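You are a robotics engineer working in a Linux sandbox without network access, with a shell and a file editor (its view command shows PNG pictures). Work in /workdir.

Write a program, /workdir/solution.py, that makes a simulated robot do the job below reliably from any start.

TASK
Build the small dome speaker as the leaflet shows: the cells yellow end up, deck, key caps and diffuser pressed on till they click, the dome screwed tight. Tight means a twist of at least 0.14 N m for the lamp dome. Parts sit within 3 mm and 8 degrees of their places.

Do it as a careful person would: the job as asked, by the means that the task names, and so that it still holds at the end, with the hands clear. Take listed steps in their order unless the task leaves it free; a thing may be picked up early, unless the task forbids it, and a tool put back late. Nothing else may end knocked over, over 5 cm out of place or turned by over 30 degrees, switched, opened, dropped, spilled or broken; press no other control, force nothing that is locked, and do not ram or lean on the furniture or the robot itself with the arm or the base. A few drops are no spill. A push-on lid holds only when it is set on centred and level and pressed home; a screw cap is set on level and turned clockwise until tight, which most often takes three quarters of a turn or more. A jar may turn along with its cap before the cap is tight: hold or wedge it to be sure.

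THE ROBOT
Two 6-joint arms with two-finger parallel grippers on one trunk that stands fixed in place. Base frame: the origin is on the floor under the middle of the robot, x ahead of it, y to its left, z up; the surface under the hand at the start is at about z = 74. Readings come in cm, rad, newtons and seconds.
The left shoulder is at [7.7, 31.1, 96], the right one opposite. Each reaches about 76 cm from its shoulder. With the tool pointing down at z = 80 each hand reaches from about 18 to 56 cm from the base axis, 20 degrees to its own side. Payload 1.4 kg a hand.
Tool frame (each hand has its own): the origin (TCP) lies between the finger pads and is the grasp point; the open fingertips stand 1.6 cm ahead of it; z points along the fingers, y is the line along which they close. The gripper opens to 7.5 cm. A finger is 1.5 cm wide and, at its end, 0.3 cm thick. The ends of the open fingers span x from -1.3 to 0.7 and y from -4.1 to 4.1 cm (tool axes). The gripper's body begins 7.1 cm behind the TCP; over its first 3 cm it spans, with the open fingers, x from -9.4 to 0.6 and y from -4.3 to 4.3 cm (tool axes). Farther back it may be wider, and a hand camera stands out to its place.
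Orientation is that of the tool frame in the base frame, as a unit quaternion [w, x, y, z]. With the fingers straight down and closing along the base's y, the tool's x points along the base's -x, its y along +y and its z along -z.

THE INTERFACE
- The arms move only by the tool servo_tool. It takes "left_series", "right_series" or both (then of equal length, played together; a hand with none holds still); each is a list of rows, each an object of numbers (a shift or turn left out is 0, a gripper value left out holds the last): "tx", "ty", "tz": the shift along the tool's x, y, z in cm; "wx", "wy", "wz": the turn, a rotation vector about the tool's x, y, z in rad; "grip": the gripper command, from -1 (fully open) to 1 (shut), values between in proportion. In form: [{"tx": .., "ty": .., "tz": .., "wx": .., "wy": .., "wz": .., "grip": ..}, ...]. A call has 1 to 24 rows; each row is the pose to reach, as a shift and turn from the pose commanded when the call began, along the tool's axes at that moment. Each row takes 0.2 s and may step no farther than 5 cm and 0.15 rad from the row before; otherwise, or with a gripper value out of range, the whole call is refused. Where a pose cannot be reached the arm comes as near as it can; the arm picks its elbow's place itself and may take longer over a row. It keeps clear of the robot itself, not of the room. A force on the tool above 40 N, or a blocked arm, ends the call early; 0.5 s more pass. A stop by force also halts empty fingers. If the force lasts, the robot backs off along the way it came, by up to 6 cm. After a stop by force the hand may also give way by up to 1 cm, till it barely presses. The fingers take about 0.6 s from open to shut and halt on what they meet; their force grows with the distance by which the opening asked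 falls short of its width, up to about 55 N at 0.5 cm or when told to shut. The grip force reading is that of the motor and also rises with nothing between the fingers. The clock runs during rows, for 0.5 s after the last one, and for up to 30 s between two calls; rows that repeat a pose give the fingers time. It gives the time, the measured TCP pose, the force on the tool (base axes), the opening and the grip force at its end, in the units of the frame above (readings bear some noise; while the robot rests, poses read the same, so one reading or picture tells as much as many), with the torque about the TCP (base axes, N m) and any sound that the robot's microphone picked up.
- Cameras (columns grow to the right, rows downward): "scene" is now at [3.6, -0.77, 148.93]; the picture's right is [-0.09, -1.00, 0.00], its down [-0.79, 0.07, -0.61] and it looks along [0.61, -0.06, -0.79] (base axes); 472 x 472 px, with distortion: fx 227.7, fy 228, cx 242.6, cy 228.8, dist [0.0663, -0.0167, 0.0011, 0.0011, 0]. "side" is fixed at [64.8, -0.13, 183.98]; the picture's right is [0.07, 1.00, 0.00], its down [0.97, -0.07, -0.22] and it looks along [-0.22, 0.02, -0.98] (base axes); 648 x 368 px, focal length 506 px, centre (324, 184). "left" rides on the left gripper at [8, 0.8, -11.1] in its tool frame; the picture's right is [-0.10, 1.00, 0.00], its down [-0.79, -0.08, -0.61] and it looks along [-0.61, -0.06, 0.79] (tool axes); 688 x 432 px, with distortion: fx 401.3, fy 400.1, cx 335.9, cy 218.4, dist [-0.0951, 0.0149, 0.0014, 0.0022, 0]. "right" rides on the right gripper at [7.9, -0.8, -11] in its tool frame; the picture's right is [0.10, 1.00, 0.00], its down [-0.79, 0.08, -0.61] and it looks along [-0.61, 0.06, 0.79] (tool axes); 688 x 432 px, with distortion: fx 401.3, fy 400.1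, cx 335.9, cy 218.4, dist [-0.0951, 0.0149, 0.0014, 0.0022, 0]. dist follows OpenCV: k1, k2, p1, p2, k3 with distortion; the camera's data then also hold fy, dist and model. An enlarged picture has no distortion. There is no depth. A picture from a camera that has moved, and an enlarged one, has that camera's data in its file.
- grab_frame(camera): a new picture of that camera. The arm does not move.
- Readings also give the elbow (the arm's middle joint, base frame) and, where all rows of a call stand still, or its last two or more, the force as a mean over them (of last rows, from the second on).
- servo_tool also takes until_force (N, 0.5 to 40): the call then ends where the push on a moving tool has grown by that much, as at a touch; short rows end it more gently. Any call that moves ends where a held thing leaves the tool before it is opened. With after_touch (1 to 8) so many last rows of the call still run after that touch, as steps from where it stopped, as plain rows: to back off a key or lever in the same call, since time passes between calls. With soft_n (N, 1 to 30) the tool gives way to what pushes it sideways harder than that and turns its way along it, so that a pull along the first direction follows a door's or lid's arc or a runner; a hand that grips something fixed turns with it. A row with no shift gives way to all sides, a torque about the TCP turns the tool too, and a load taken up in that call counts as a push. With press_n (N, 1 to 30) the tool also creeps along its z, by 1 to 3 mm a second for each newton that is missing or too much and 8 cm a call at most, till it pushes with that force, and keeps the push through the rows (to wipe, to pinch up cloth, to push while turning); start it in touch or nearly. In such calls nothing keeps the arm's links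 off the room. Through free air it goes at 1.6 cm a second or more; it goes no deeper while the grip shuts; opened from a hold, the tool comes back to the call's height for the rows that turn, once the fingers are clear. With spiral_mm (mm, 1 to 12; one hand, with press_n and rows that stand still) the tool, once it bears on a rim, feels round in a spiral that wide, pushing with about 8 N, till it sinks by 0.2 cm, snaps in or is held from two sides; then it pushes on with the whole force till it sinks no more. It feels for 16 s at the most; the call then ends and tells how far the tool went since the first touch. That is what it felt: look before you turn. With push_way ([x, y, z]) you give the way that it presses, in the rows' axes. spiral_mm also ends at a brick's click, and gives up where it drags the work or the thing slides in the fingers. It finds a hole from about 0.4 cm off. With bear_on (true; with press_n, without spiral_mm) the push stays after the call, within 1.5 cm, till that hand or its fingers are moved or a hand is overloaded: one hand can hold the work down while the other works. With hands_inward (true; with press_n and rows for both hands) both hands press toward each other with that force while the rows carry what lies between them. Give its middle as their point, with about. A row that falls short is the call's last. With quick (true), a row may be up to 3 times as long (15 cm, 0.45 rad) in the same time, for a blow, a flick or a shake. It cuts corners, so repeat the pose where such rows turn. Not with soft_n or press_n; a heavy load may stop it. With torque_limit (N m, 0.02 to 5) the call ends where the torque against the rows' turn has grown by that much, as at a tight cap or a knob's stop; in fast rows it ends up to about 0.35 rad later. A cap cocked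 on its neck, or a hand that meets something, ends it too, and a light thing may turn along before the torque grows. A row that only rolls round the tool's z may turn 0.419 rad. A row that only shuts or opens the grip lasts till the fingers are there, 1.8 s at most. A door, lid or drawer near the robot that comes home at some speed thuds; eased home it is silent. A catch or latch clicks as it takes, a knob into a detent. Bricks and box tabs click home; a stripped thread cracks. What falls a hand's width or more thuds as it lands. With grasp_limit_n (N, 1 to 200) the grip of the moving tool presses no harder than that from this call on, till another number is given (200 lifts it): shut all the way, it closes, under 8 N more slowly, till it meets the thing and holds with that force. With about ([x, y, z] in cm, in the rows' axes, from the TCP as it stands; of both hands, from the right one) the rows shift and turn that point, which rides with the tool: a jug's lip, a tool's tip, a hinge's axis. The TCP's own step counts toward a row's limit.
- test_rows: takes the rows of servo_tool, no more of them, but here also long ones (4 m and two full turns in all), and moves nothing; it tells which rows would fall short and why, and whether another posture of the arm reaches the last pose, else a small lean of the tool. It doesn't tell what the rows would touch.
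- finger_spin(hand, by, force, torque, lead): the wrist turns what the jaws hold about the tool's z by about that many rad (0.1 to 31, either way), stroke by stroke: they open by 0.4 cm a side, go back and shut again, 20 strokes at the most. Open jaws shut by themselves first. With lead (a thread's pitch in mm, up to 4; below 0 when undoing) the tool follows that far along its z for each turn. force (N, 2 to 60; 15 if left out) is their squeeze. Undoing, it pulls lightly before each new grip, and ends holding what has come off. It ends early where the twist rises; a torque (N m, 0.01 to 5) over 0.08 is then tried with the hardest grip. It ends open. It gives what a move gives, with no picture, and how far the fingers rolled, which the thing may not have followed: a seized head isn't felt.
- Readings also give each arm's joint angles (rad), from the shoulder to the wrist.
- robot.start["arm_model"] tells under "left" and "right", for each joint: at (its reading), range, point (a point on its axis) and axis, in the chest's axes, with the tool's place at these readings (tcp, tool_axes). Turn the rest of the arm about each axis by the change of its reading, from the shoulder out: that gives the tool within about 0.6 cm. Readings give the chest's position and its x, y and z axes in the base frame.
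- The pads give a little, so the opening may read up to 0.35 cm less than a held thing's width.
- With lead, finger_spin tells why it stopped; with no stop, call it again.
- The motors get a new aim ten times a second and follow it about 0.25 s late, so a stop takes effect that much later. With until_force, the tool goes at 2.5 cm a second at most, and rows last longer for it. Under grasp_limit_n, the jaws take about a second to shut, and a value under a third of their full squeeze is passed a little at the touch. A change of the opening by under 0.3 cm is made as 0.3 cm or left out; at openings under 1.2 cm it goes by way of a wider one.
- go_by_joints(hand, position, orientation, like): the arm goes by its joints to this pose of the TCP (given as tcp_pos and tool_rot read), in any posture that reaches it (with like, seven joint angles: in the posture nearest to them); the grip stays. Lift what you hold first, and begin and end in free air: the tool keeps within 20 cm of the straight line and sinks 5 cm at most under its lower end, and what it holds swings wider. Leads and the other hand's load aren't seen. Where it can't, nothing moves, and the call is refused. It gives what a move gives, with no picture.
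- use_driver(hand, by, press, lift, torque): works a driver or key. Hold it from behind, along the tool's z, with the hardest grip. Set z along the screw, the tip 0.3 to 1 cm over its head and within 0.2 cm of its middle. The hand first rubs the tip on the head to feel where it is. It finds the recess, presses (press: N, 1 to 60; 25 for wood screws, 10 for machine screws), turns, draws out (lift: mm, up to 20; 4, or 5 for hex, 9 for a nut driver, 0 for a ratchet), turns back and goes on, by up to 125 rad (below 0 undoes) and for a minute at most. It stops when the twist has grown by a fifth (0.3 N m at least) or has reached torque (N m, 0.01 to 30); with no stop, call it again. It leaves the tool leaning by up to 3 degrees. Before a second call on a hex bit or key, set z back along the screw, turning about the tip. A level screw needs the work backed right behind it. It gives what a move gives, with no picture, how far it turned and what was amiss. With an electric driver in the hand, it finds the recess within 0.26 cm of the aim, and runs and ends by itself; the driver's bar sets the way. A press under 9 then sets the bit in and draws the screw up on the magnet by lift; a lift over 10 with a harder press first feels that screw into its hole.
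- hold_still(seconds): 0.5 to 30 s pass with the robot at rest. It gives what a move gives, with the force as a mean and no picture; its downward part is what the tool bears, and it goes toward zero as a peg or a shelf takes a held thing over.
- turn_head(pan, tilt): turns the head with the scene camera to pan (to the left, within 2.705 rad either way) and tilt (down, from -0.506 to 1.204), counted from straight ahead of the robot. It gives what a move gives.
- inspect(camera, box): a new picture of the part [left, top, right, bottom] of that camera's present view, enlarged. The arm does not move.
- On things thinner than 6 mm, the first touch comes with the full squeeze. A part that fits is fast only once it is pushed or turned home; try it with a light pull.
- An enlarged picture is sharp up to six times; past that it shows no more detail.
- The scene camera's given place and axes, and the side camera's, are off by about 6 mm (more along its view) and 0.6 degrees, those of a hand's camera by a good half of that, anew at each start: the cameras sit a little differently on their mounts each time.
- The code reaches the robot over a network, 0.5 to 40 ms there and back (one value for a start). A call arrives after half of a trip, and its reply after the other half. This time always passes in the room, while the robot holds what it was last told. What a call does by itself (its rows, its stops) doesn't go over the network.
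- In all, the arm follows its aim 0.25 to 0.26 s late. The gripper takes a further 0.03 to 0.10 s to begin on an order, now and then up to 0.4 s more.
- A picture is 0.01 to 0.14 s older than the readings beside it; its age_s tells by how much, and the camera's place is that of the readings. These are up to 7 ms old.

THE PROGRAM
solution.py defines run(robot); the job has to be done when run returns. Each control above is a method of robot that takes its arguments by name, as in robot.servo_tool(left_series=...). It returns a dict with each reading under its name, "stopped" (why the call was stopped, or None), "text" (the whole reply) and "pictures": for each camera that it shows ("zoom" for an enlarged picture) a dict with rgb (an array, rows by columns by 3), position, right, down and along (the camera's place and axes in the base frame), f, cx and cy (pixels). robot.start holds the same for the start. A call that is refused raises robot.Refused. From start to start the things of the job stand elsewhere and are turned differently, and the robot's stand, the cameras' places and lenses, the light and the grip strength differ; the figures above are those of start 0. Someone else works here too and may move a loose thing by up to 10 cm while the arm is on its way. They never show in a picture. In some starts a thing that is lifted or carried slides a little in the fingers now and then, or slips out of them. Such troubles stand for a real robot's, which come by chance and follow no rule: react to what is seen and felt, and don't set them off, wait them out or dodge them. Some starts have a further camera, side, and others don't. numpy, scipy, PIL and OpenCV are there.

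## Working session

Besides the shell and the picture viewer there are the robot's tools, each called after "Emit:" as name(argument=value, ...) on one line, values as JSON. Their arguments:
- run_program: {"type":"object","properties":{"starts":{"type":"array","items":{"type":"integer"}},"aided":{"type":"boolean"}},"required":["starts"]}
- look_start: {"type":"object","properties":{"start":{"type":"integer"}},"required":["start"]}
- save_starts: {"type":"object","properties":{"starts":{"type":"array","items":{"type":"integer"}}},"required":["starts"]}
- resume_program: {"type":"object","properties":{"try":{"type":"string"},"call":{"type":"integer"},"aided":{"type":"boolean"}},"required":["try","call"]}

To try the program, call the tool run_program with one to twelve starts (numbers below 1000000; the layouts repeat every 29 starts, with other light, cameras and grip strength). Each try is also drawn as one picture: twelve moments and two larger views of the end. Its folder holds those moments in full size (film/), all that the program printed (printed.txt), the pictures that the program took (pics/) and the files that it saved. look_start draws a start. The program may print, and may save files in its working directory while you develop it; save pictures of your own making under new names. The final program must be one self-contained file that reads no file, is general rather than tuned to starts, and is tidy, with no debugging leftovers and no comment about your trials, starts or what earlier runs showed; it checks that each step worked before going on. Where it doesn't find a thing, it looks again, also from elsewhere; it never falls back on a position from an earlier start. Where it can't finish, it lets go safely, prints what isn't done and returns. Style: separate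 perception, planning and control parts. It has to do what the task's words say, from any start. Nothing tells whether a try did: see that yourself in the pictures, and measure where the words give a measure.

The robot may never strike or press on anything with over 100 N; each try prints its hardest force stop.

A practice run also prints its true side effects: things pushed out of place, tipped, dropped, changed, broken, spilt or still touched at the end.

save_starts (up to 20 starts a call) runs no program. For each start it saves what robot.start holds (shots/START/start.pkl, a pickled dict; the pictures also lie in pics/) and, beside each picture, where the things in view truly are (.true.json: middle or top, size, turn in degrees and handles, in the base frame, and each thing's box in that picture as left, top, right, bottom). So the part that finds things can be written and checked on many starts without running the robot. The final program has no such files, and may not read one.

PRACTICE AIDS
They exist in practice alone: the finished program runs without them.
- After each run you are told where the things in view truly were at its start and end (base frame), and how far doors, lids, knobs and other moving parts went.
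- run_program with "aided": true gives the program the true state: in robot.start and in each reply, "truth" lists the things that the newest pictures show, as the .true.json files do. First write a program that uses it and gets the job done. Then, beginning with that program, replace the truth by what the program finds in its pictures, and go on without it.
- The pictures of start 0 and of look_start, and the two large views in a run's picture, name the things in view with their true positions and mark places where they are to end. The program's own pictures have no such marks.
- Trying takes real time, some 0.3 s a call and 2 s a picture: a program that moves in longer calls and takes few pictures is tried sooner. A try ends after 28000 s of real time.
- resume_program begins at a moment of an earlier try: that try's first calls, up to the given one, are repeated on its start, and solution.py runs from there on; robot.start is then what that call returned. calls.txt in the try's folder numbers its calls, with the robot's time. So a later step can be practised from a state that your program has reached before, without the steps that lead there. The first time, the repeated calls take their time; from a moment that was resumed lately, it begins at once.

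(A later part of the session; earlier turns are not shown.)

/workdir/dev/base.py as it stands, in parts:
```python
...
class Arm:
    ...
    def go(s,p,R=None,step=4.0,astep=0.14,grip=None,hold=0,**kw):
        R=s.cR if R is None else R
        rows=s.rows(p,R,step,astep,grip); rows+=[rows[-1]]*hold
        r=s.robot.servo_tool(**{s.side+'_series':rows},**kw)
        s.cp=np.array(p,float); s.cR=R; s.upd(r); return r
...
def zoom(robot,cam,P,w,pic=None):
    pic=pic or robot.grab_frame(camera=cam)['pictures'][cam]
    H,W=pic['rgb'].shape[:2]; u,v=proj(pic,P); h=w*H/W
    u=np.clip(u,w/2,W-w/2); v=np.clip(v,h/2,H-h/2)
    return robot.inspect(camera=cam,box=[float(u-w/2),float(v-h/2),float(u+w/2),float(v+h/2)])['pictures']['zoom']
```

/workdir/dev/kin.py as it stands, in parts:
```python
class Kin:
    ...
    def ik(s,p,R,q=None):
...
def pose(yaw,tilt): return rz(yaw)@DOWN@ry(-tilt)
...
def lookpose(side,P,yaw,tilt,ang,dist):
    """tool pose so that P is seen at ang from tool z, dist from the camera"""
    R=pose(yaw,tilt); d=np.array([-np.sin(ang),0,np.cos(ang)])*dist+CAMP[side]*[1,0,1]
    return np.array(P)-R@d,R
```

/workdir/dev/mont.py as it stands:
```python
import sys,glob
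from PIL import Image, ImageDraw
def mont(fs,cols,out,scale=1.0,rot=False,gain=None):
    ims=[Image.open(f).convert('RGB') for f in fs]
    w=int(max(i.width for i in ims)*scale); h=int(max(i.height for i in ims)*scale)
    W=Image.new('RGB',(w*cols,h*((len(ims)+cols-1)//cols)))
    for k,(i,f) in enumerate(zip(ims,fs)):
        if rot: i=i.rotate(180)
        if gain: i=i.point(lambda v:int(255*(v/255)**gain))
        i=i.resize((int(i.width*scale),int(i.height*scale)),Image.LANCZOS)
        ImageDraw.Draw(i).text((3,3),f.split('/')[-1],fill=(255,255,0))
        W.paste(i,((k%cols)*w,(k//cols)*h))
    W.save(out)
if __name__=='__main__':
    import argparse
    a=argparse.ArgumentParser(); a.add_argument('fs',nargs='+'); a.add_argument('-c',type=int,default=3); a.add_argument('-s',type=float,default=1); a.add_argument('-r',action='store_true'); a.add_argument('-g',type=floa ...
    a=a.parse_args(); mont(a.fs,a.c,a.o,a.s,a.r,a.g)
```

Emit:
run_program(starts=[0], aided=true)

```text
start 0: the program ran to its end; ended at 97 s after 111 calls; force stops 0; side effects: none; picture: runs/006_start0/film.png
truly, at the start (base frame, cm): speaker foot middle [49.0, -6.7, 79.2], turned 94.0 degrees; battery cell middle [44.7, 22.7, 76.1], turned -90.0 degrees; battery cell middle [44.7, 17.2, 76.1], turned -90.0 degrees; circuit board middle [54.0, 23.2, 75.1], turned -65.0 degrees; spacer sleeve middle [44.7, 33.7, 75.2], turned -90.0 degrees; spacer sleeve middle [44.7, 28.2, 75.2], turned -90.0 degrees; speaker driver middle [54.0, 35.2, 75.4], turned -120.0 degrees; grille sleeve middle [50.4, -40.2, 78.9], turned -102.0 degrees; lamp deck middle [53.7, -26.1, 75.4], turned -67.0 degrees; power key cap middle [45.4, -19.7, 74.9], turned -102.0 degrees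; light key cap middle [44.4, -24.1, 74.9], turned -102.0 degrees; light diffuser middle [40.7, -41.2, 76.3], turned -102.0 degrees; lamp dome middle [43.8, -31.8, 77.6], turned -102.0 degrees; right speaker tray middle [48.9, -31.7, 74.7], turned -102.0 degrees; left speaker tray middle [50.5, 27.7, 74.7], turned -90.0 degrees
truly, at the end (base frame, cm): speaker foot middle [49.0, -6.7, 79.2], turned 94.0 degrees; battery cell middle [44.7, 22.7, 76.1], turned -90.0 degrees; battery cell middle [44.7, 17.2, 76.1], turned -90.0 degrees; circuit board middle [54.0, 23.2, 75.1], turned -65.0 degrees; spacer sleeve middle [44.7, 33.7, 75.2], turned -90.0 degrees; spacer sleeve middle [44.7, 28.2, 75.2], turned -90.0 degrees; speaker driver middle [54.0, 35.2, 75.4], turned -120.0 degrees; grille sleeve middle [50.4, -40.2, 78.9], turned -102.0 degrees; lamp deck middle [53.7, -26.1, 75.4], turned -67.0 degrees; power key cap middle [45.4, -19.7, 74.9], turned -102.0 degrees; light key cap middle [44.4, -24.1, 74.9], turned -102.0 degrees; light diffuser middle [40.7, -41.2, 76.3], turned -102.0 degrees; lamp dome middle [45.4, -28.2, 77.6], turned -106.0 degrees; right speaker tray middle [48.9, -31.7, 74.7], turned -102.0 degrees; speaker leaflet middle [76.1, -2.2, 87.3], turned -96.0 degrees; left speaker tray middle [50.5, 27.7, 74.7], turned -90.0 degrees
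unreach left circuit board 0 0 [55.202 23.2   84.923] [0.126 1.226 0.435 1.409 1.571 0.126]
left circuit board [49.125 25.473 78.421] [38.64  31.245 85.1  ]
left circuit board [53.245 22.764 82.832] [43.665 18.157 91.483]
unreach left speaker driver 0 0 [55.202 35.2   85.223] [-0.097  1.22   0.435  1.416  1.571 -0.097]
left speaker driver [49.125 37.473 78.721] [38.64  43.245 85.4  ]
left speaker driver [53.245 34.764 83.132] [43.665 30.157 91.783]
left battery cell [45.902 22.7   85.923] [37.902 23.5   97.023]
left battery cell [39.825 24.973 79.421] [29.34  30.745 86.1  ]
left battery cell [43.945 22.264 83.832] [34.365 17.657 92.483]
left spacer sleeve [45.902 33.7   85.023] [37.902 34.5   96.123]
left spacer sleeve [39.825 35.973 78.521] [29.34  41.745 85.2  ]
left spacer sleeve [43.945 33.264 82.932] [34.365 28.657 91.583]
unreach right lamp deck 0 0 [ 54.184 -26.1    87.225] [0.074 1.176 0.435 1.473 1.571 0.074]
right lamp deck [ 47.135 -29.161  79.769] [ 36.771 -34.877  86.4  ]
right power key cap [ 45.884 -19.7    86.725] [ 37.984 -20.5    97.725]
right power key cap [ 38.835 -22.761  79.269] [ 28.471 -28.477  85.9  ]
right lamp dome [ 44.284 -31.8    89.425] [ 36.384 -32.6   100.425]
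right lamp dome [ 37.235 -34.861  81.969] [ 26.871 -40.577  88.6  ]
right light diffuser [ 41.184 -41.2    88.125] [ 33.284 -42.     99.125]
right light diffuser [ 34.135 -44.261  80.669] [ 23.771 -49.977  87.3  ]
right grille sleeve [ 48.823 -40.2    90.63 ] [ 39.133 -41.    100.091]
right grille sleeve [ 40.708 -41.909  84.769] [ 29.217 -44.747  91.4  ]
unreach right speaker foot 0 5 [48.451 -6.7   91.023] [0.475 1.097 0.421 1.535 1.61  0.473]
right speaker foot [39.755 -6.7   84.092] [27.616 -7.5   90.096]
unreach right speaker foot 35 5 [48.55  -7.015 91.023] [ 0.502  1.064  0.492  1.489  1.561 -0.109]
right speaker foot [ 41.427 -12.003  84.092] [ 31.942 -19.621  90.096]
unreach right speaker foot 70 5 [48.812 -7.216 91.023] [ 0.528  1.209  0.195  1.536  1.515 -0.692]
right speaker foot [ 45.838 -15.387  84.092] [ 42.438 -27.068  90.096]
```

```bash
cd /workdir; d=$(ls -d runs/* | tail -1); ls $d; python3 dev/mont.py -c 4 -s 0.72 -r -g 0.7 $(ls $d/pics/*zoom.png | head -12);  python3 dev/mont.py -o /tmp/b.png -c 4 -s 0.72 -r -g 0.6 $(ls $d/pics/*zoom.png | tail -n +13)
```

```text
calls.txt
film
film.png
log.pkl
pics
printed.txt
solution.py
```

View /tmp/a.png

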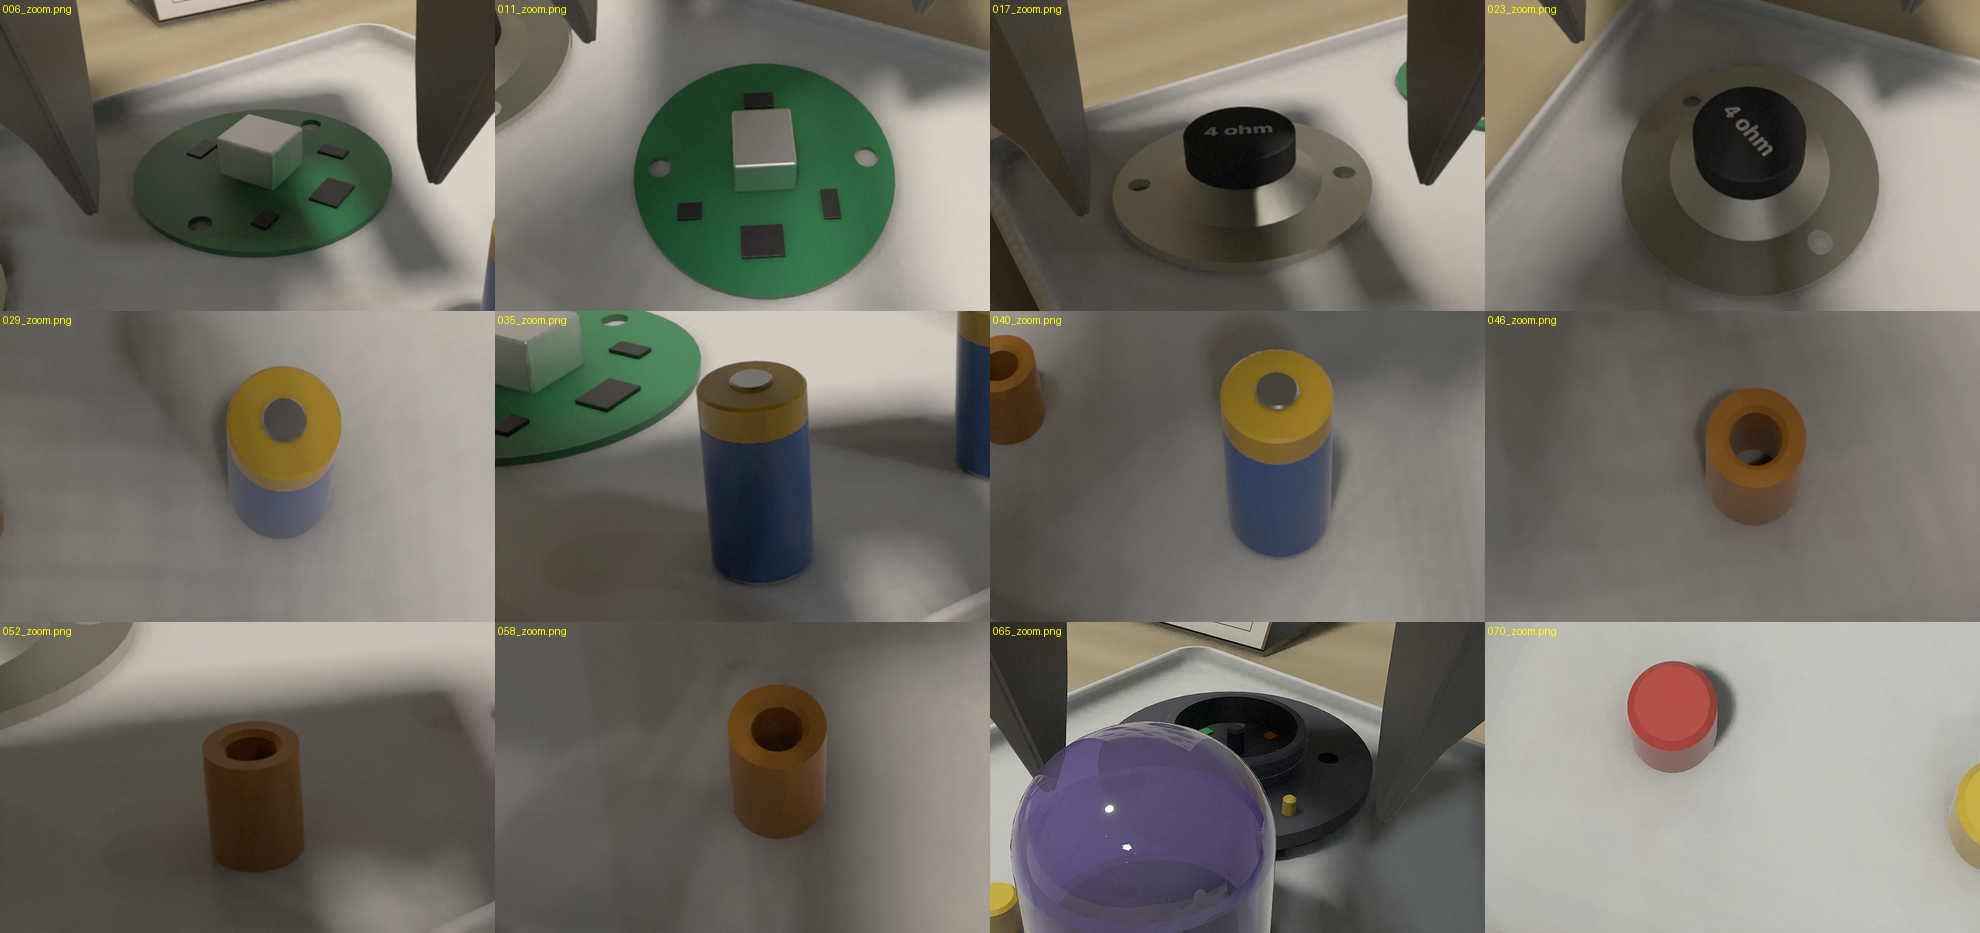

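View /tmp/b.png

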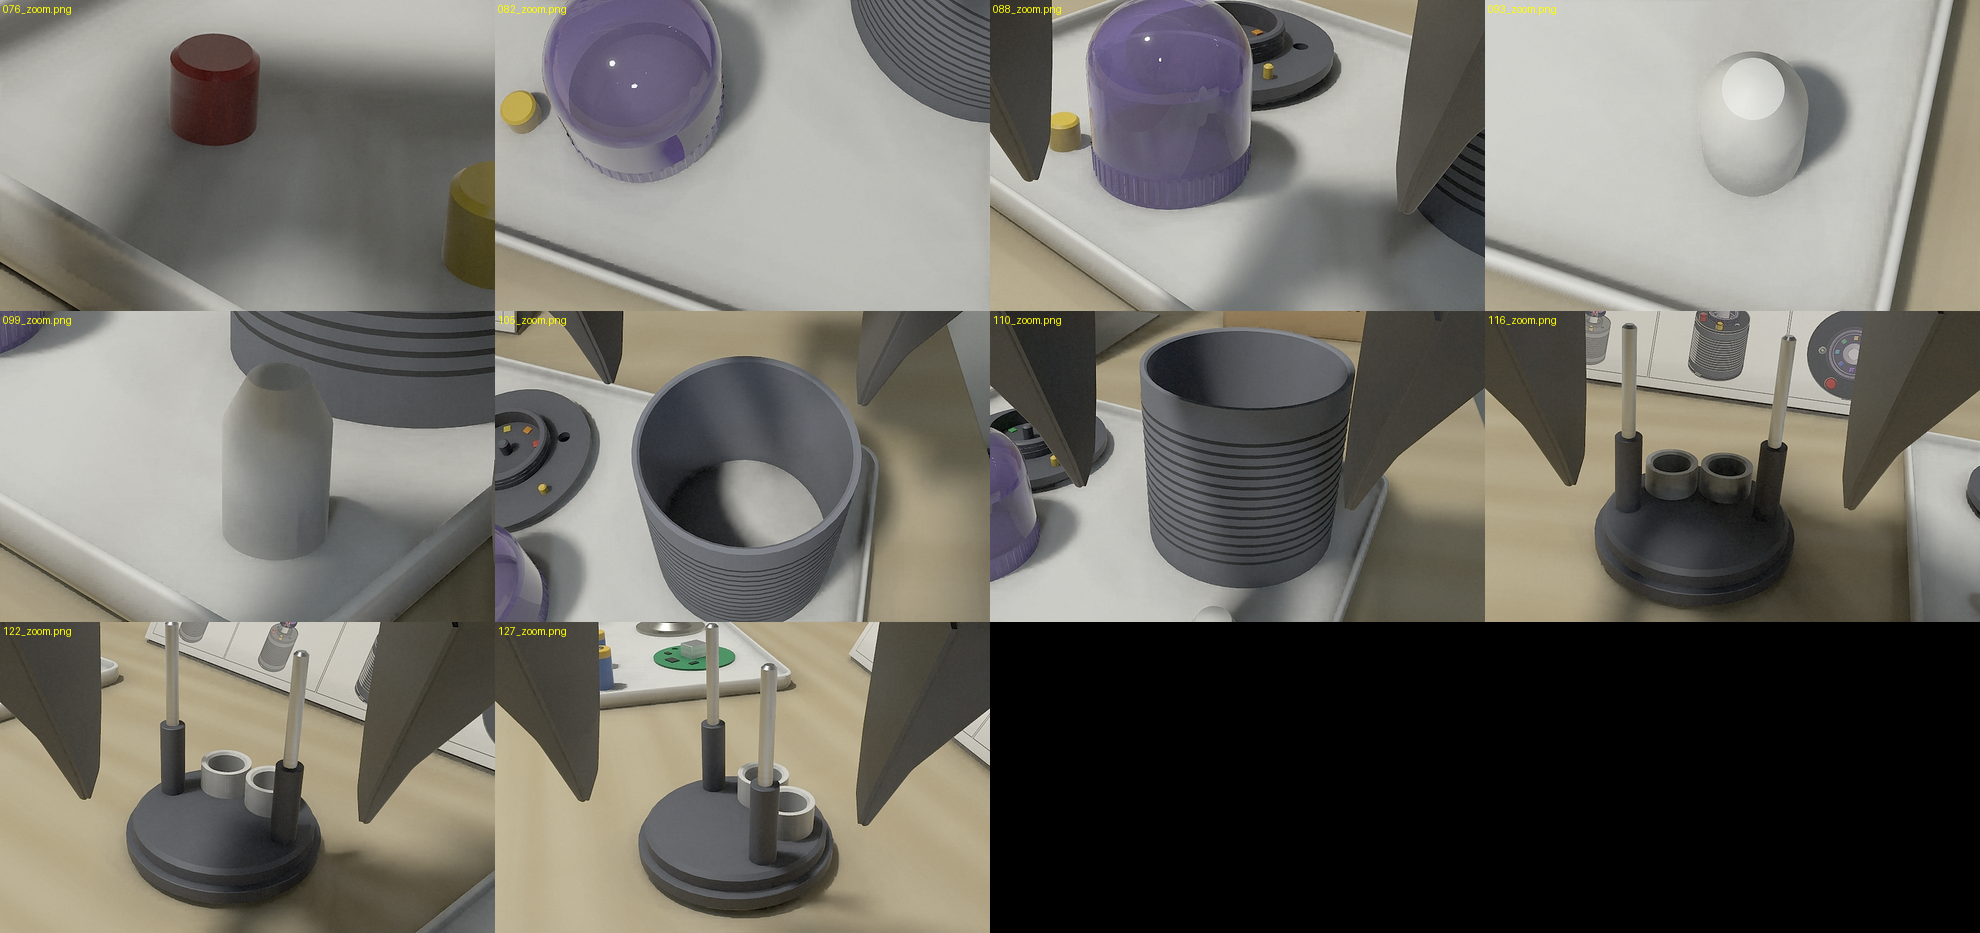

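```bash
cd /workdir; d=runs/006_start0/pics; python3 dev/mont.py -c 2 -s 1.4 -r -g 0.55 $d/116_zoom.png $d/127_zoom.png $d/065_zoom.png $d/088_zoom.png; python3 dev/mont.py -o /tmp/b.png -c 2 -s 1.4 -g 0.5 $d/005_left.png $d/115_right.png $d/069_right.png $d/028_left.png; cat $d/116_zoom.json $d/115_right.json
```

```text
{"position": [27.86, -7.5, 90.32], "right": [-0.0918, 0.9947, -0.0466], "down": [0.4034, 0.0799, 0.9116], "along": [0.9104, 0.0649, -0.4086], "f": 769.5, "cx": 366.8, "cy": 269.1, "age_s": 0.041}{"position": [27.86, -7.5, 90.32], "right": [-0.0918, 0.9947, -0.0466], "down": [0.4034, 0.0799, 0.9116], "along": [0.9104, 0.0649, -0.4086], "f": 401.3, "cx": 335.9, "cy": 218.4, "fy": 400.1, "dist": [-0.0951, 0.0149, 0.0014, 0.0022, 0], "model": "radial", "age_s": 0.021}
```

View /tmp/a.png

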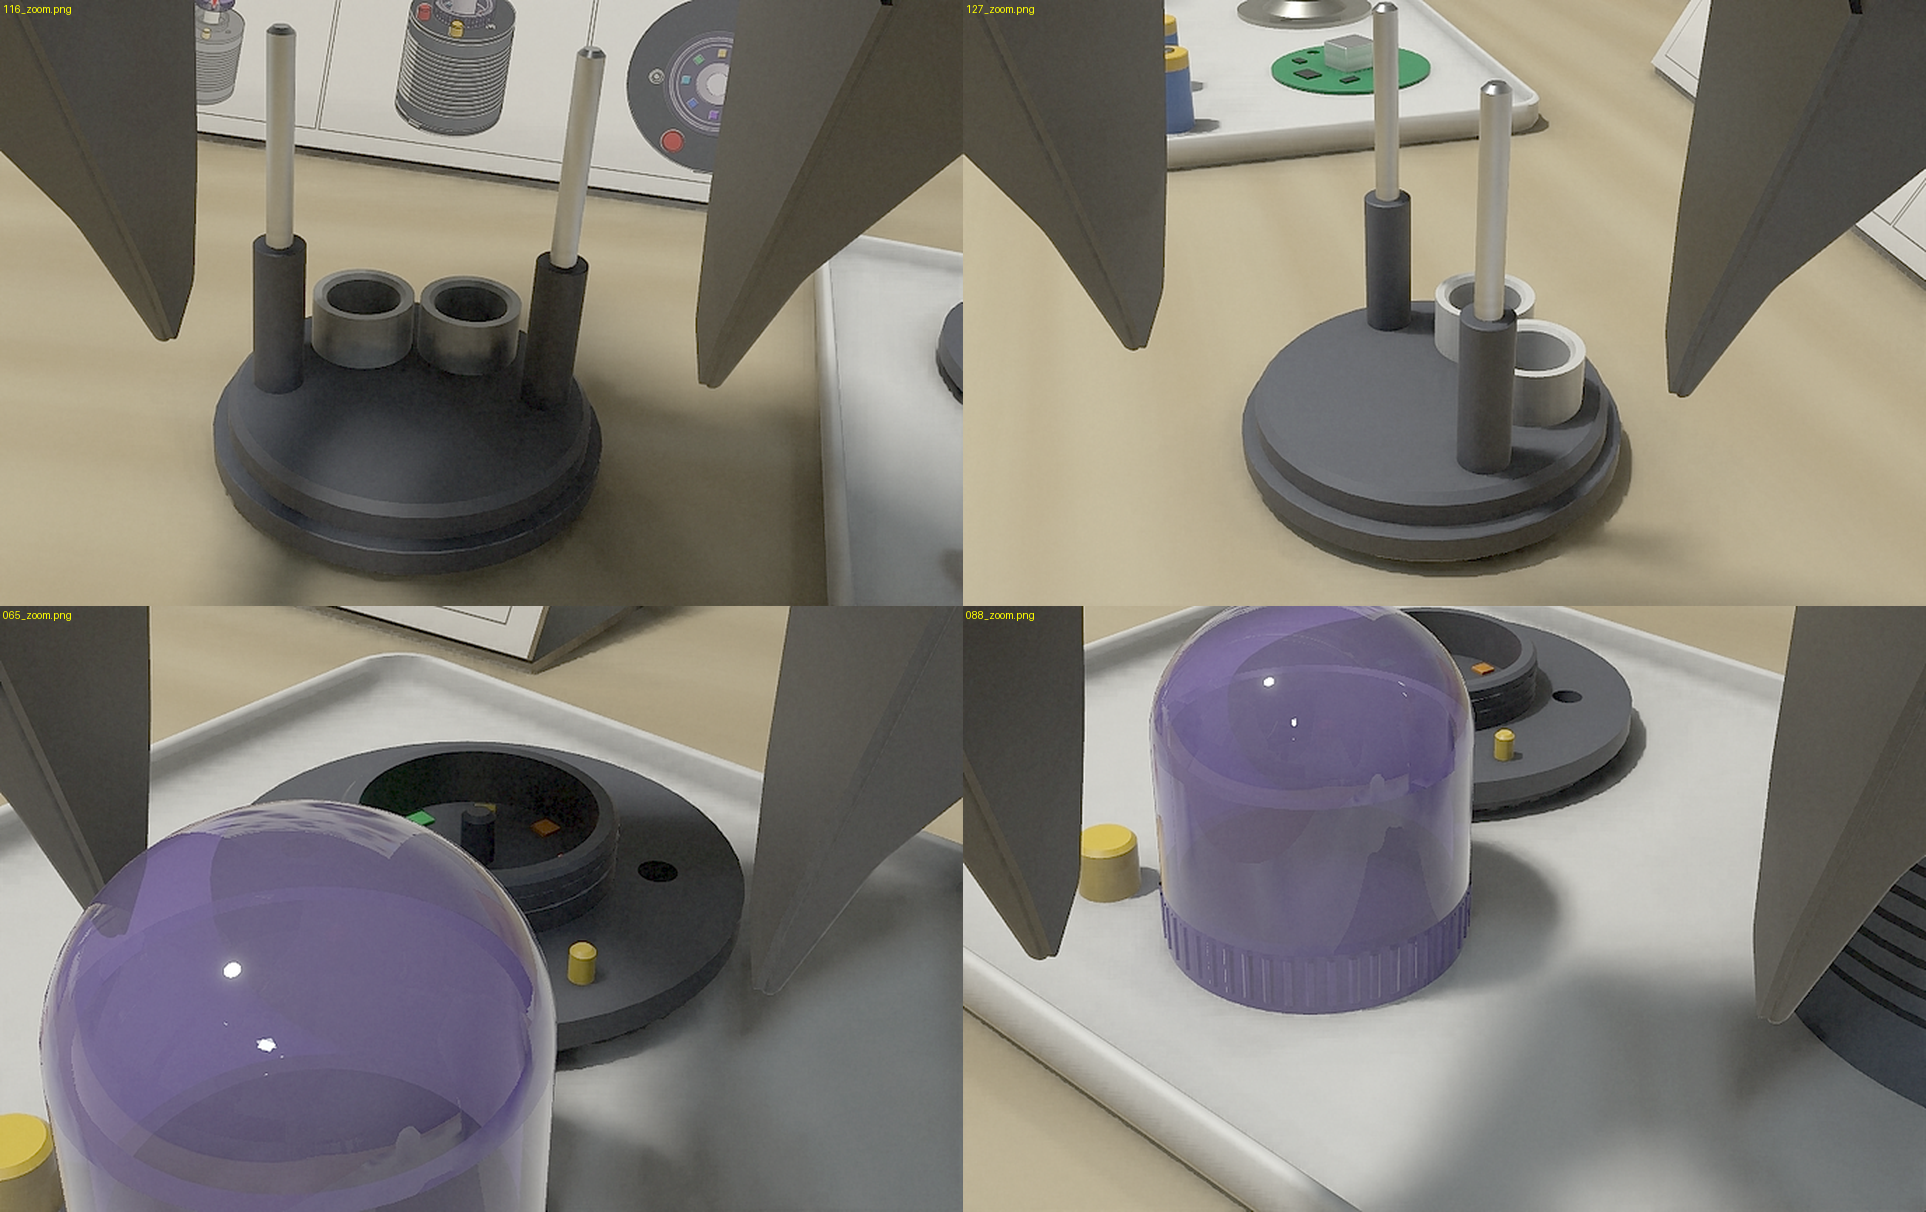

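View /tmp/b.png

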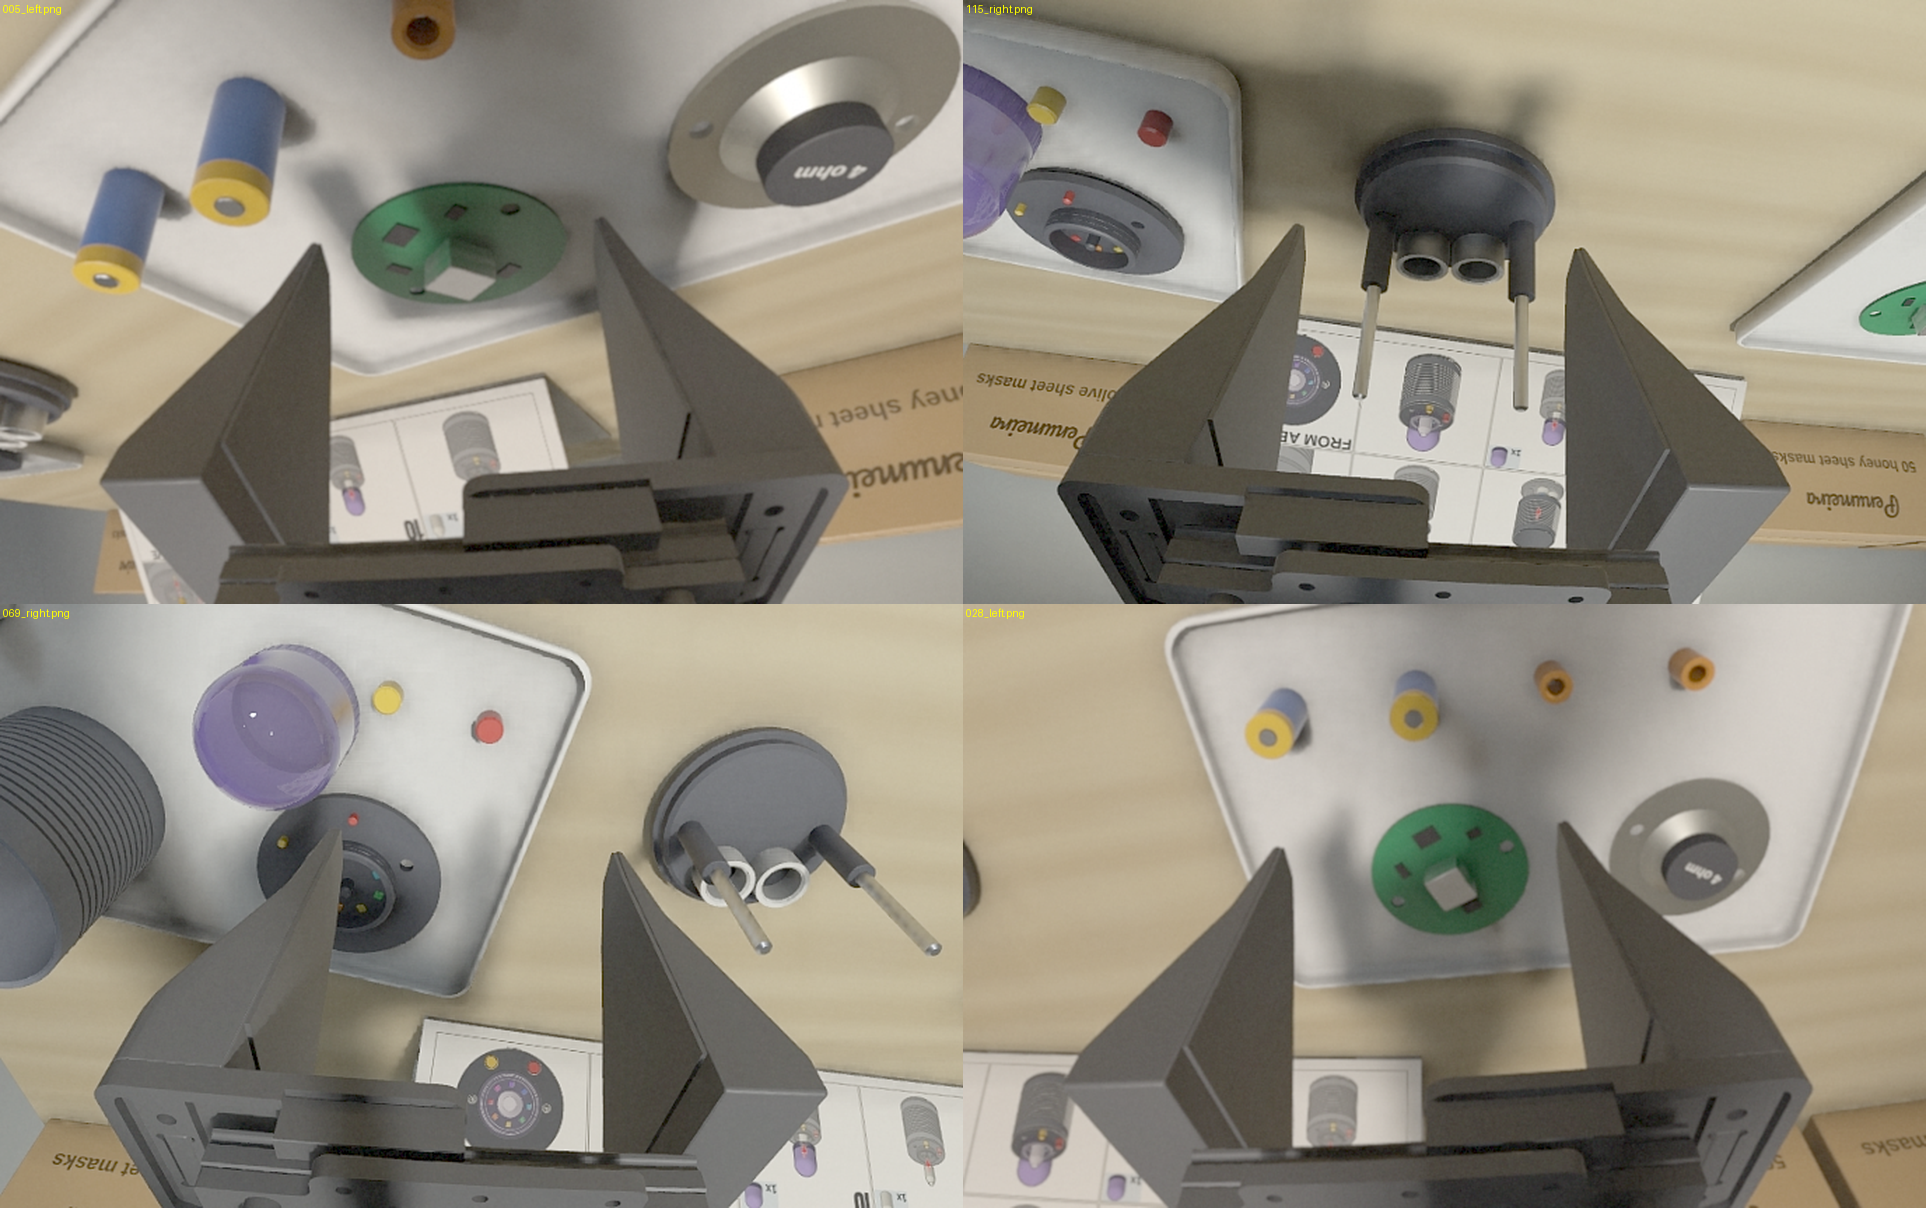

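```bash
cd /workdir; cat dev/base.py dev/kin.py > solution.py; cat >> solution.py <<'E'
def run(robot):
    arms={s:Arm(robot,s) for s in('left','right')}; Ks={s:Kin(robot.start,s) for s in arms}
    log=[]; D=np.radians; L=arms['left']; R=arms['right']
    def snap(side,name,P,size,tag=''):
        r=robot.grab_frame(camera=side); pic=r['pictures'][side]
        dist=np.linalg.norm(pic['position']-np.array(P))
        z=zoom(robot,side,P,min(pic['rgb'].shape[1]-2,pic['f']*size/dist*1.6),pic)
        log.append(dict(side=side,name=name,pic=pic,zoom=z,truth=r['truth'],q={s:arms[s].r[s+'_joint angles'] for s in arms},p={s:arms[s].p for s in arms},R={s:arms[s].R for s in arms},gap={s:arms[s].r[s+'_finger_gap'] for s in arms}))
    T={t['name']:t for t in robot.start['truth']}
    P=T['lamp deck']['centre']
    R.go([40,-20,92],pose(0,0.2))
    for yaw,tilt,ang,dist in((0,15,16,24),(-35,12,16,22),(-45,20,24,22),(-70,10,14,20)):
        p,Rm=lookpose('right',P,D(yaw),D(tilt),D(ang),dist); print(p,Ks['right'].ik(p,Rm))
        R.go(p,Rm,hold=4); snap('right','lamp deck',P,10)
    R.go([40,-20,95],pose(0,0.2))
    R.go([33,-16,98],pose(D(90),D(45)))
    L.go([30,25,98],pose(0,0))
    for yaw,g in((0,-1),(0,1),(-90,1),(-90,-1),(-45,0)):
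        L.go([30,8,96],pose(D(yaw),0),grip=g,hold=4)
        snap('right','hand',L.p+[2,0,7],22); snap('right','hand',L.p+[0,0,1],6)
    L.go([30,8,96],pose(D(0),0),grip=1,hold=4)
    snap('scene','hand',L.p+[0,0,7],25)
    for g in(1,0.6,0,-1):
        L.go([30,8,96],pose(D(0),0),grip=g,hold=4); print(g,L.r['left_finger_gap'])
        snap('left','finger',L.p,7.5)
    pickle.dump(log,open('log.pkl','wb'))
E
```

```text
(no output)
```

Emit:
run_program(starts=[0], aided=true)

```text
start 0: the program ran to its end; ended at 39 s after 56 calls; force stops 0; side effects: none; picture: runs/007_start0/film.png
truly, at the start (base frame, cm): speaker foot middle [49.0, -6.7, 79.2], turned 94.0 degrees; battery cell middle [44.7, 22.7, 76.1], turned -90.0 degrees; battery cell middle [44.7, 17.2, 76.1], turned -90.0 degrees; circuit board middle [54.0, 23.2, 75.1], turned -65.0 degrees; spacer sleeve middle [44.7, 33.7, 75.2], turned -90.0 degrees; spacer sleeve middle [44.7, 28.2, 75.2], turned -90.0 degrees; speaker driver middle [54.0, 35.2, 75.4], turned -120.0 degrees; grille sleeve middle [50.4, -40.2, 78.9], turned -102.0 degrees; lamp deck middle [53.7, -26.1, 75.4], turned -67.0 degrees; power key cap middle [45.4, -19.7, 74.9], turned -102.0 degrees; light key cap middle [44.4, -24.1, 74.9], turned -102.0 degrees; light diffuser middle [40.7, -41.2, 76.3], turned -102.0 degrees; lamp dome middle [43.8, -31.8, 77.6], turned -102.0 degrees; right speaker tray middle [48.9, -31.7, 74.7], turned -102.0 degrees; left speaker tray middle [50.5, 27.7, 74.7], turned -90.0 degrees
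truly, at the end (base frame, cm): speaker foot middle [49.0, -6.7, 79.2], turned 94.0 degrees; battery cell middle [44.7, 22.7, 76.1], turned -90.0 degrees; battery cell middle [44.7, 17.2, 76.1], turned -90.0 degrees; circuit board middle [54.0, 23.2, 75.1], turned -65.0 degrees; spacer sleeve middle [44.7, 33.7, 75.2], turned -90.0 degrees; spacer sleeve middle [44.7, 28.2, 75.2], turned -90.0 degrees; speaker driver middle [54.0, 35.2, 75.4], turned -120.0 degrees; grille sleeve middle [50.4, -40.2, 78.9], turned -102.0 degrees; lamp deck middle [53.7, -26.1, 75.4], turned -67.0 degrees; power key cap middle [45.4, -19.7, 74.9], turned -102.0 degrees; light key cap middle [44.4, -24.1, 74.9], turned -102.0 degrees; light diffuser middle [40.7, -41.2, 76.3], turned -102.0 degrees; lamp dome middle [43.8, -31.8, 77.6], turned -102.0 degrees; right speaker tray middle [48.9, -31.7, 74.7], turned -102.0 degrees; left speaker tray middle [50.5, 27.7, 74.7], turned -90.0 degrees
[ 51.817 -26.1    87.392] (array([0.085, 0.708, 1.275, 0.898, 1.593, 0.082]), np.float64(0.00013658532197239768))
[ 53.443 -25.92   85.708] (array([0.075, 0.861, 1.07 , 1.048, 1.703, 0.675]), np.float64(3.717108042775567e-05))
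[ 50.803 -23.203  83.591] (array([0.179, 0.702, 1.44 , 0.796, 1.856, 0.935]), np.float64(0.0004661024994849157))
[ 54.232 -27.562  84.21 ] (array([0.022, 0.936, 0.99 , 1.159, 1.736, 1.239]), np.float64(0.00013389251554509643))
1 0.0
0.6 1.5
0 3.7
-1 7.5
```

```bash
cd /workdir; d=$(ls -d runs/* | tail -1); ls $d; python3 dev/mont.py -c 4 -s 0.72 -r -g 0.55 $(ls $d/pics/*zoom.png)
```

```text
calls.txt
film
film.png
log.pkl
pics
printed.txt
solution.py
```

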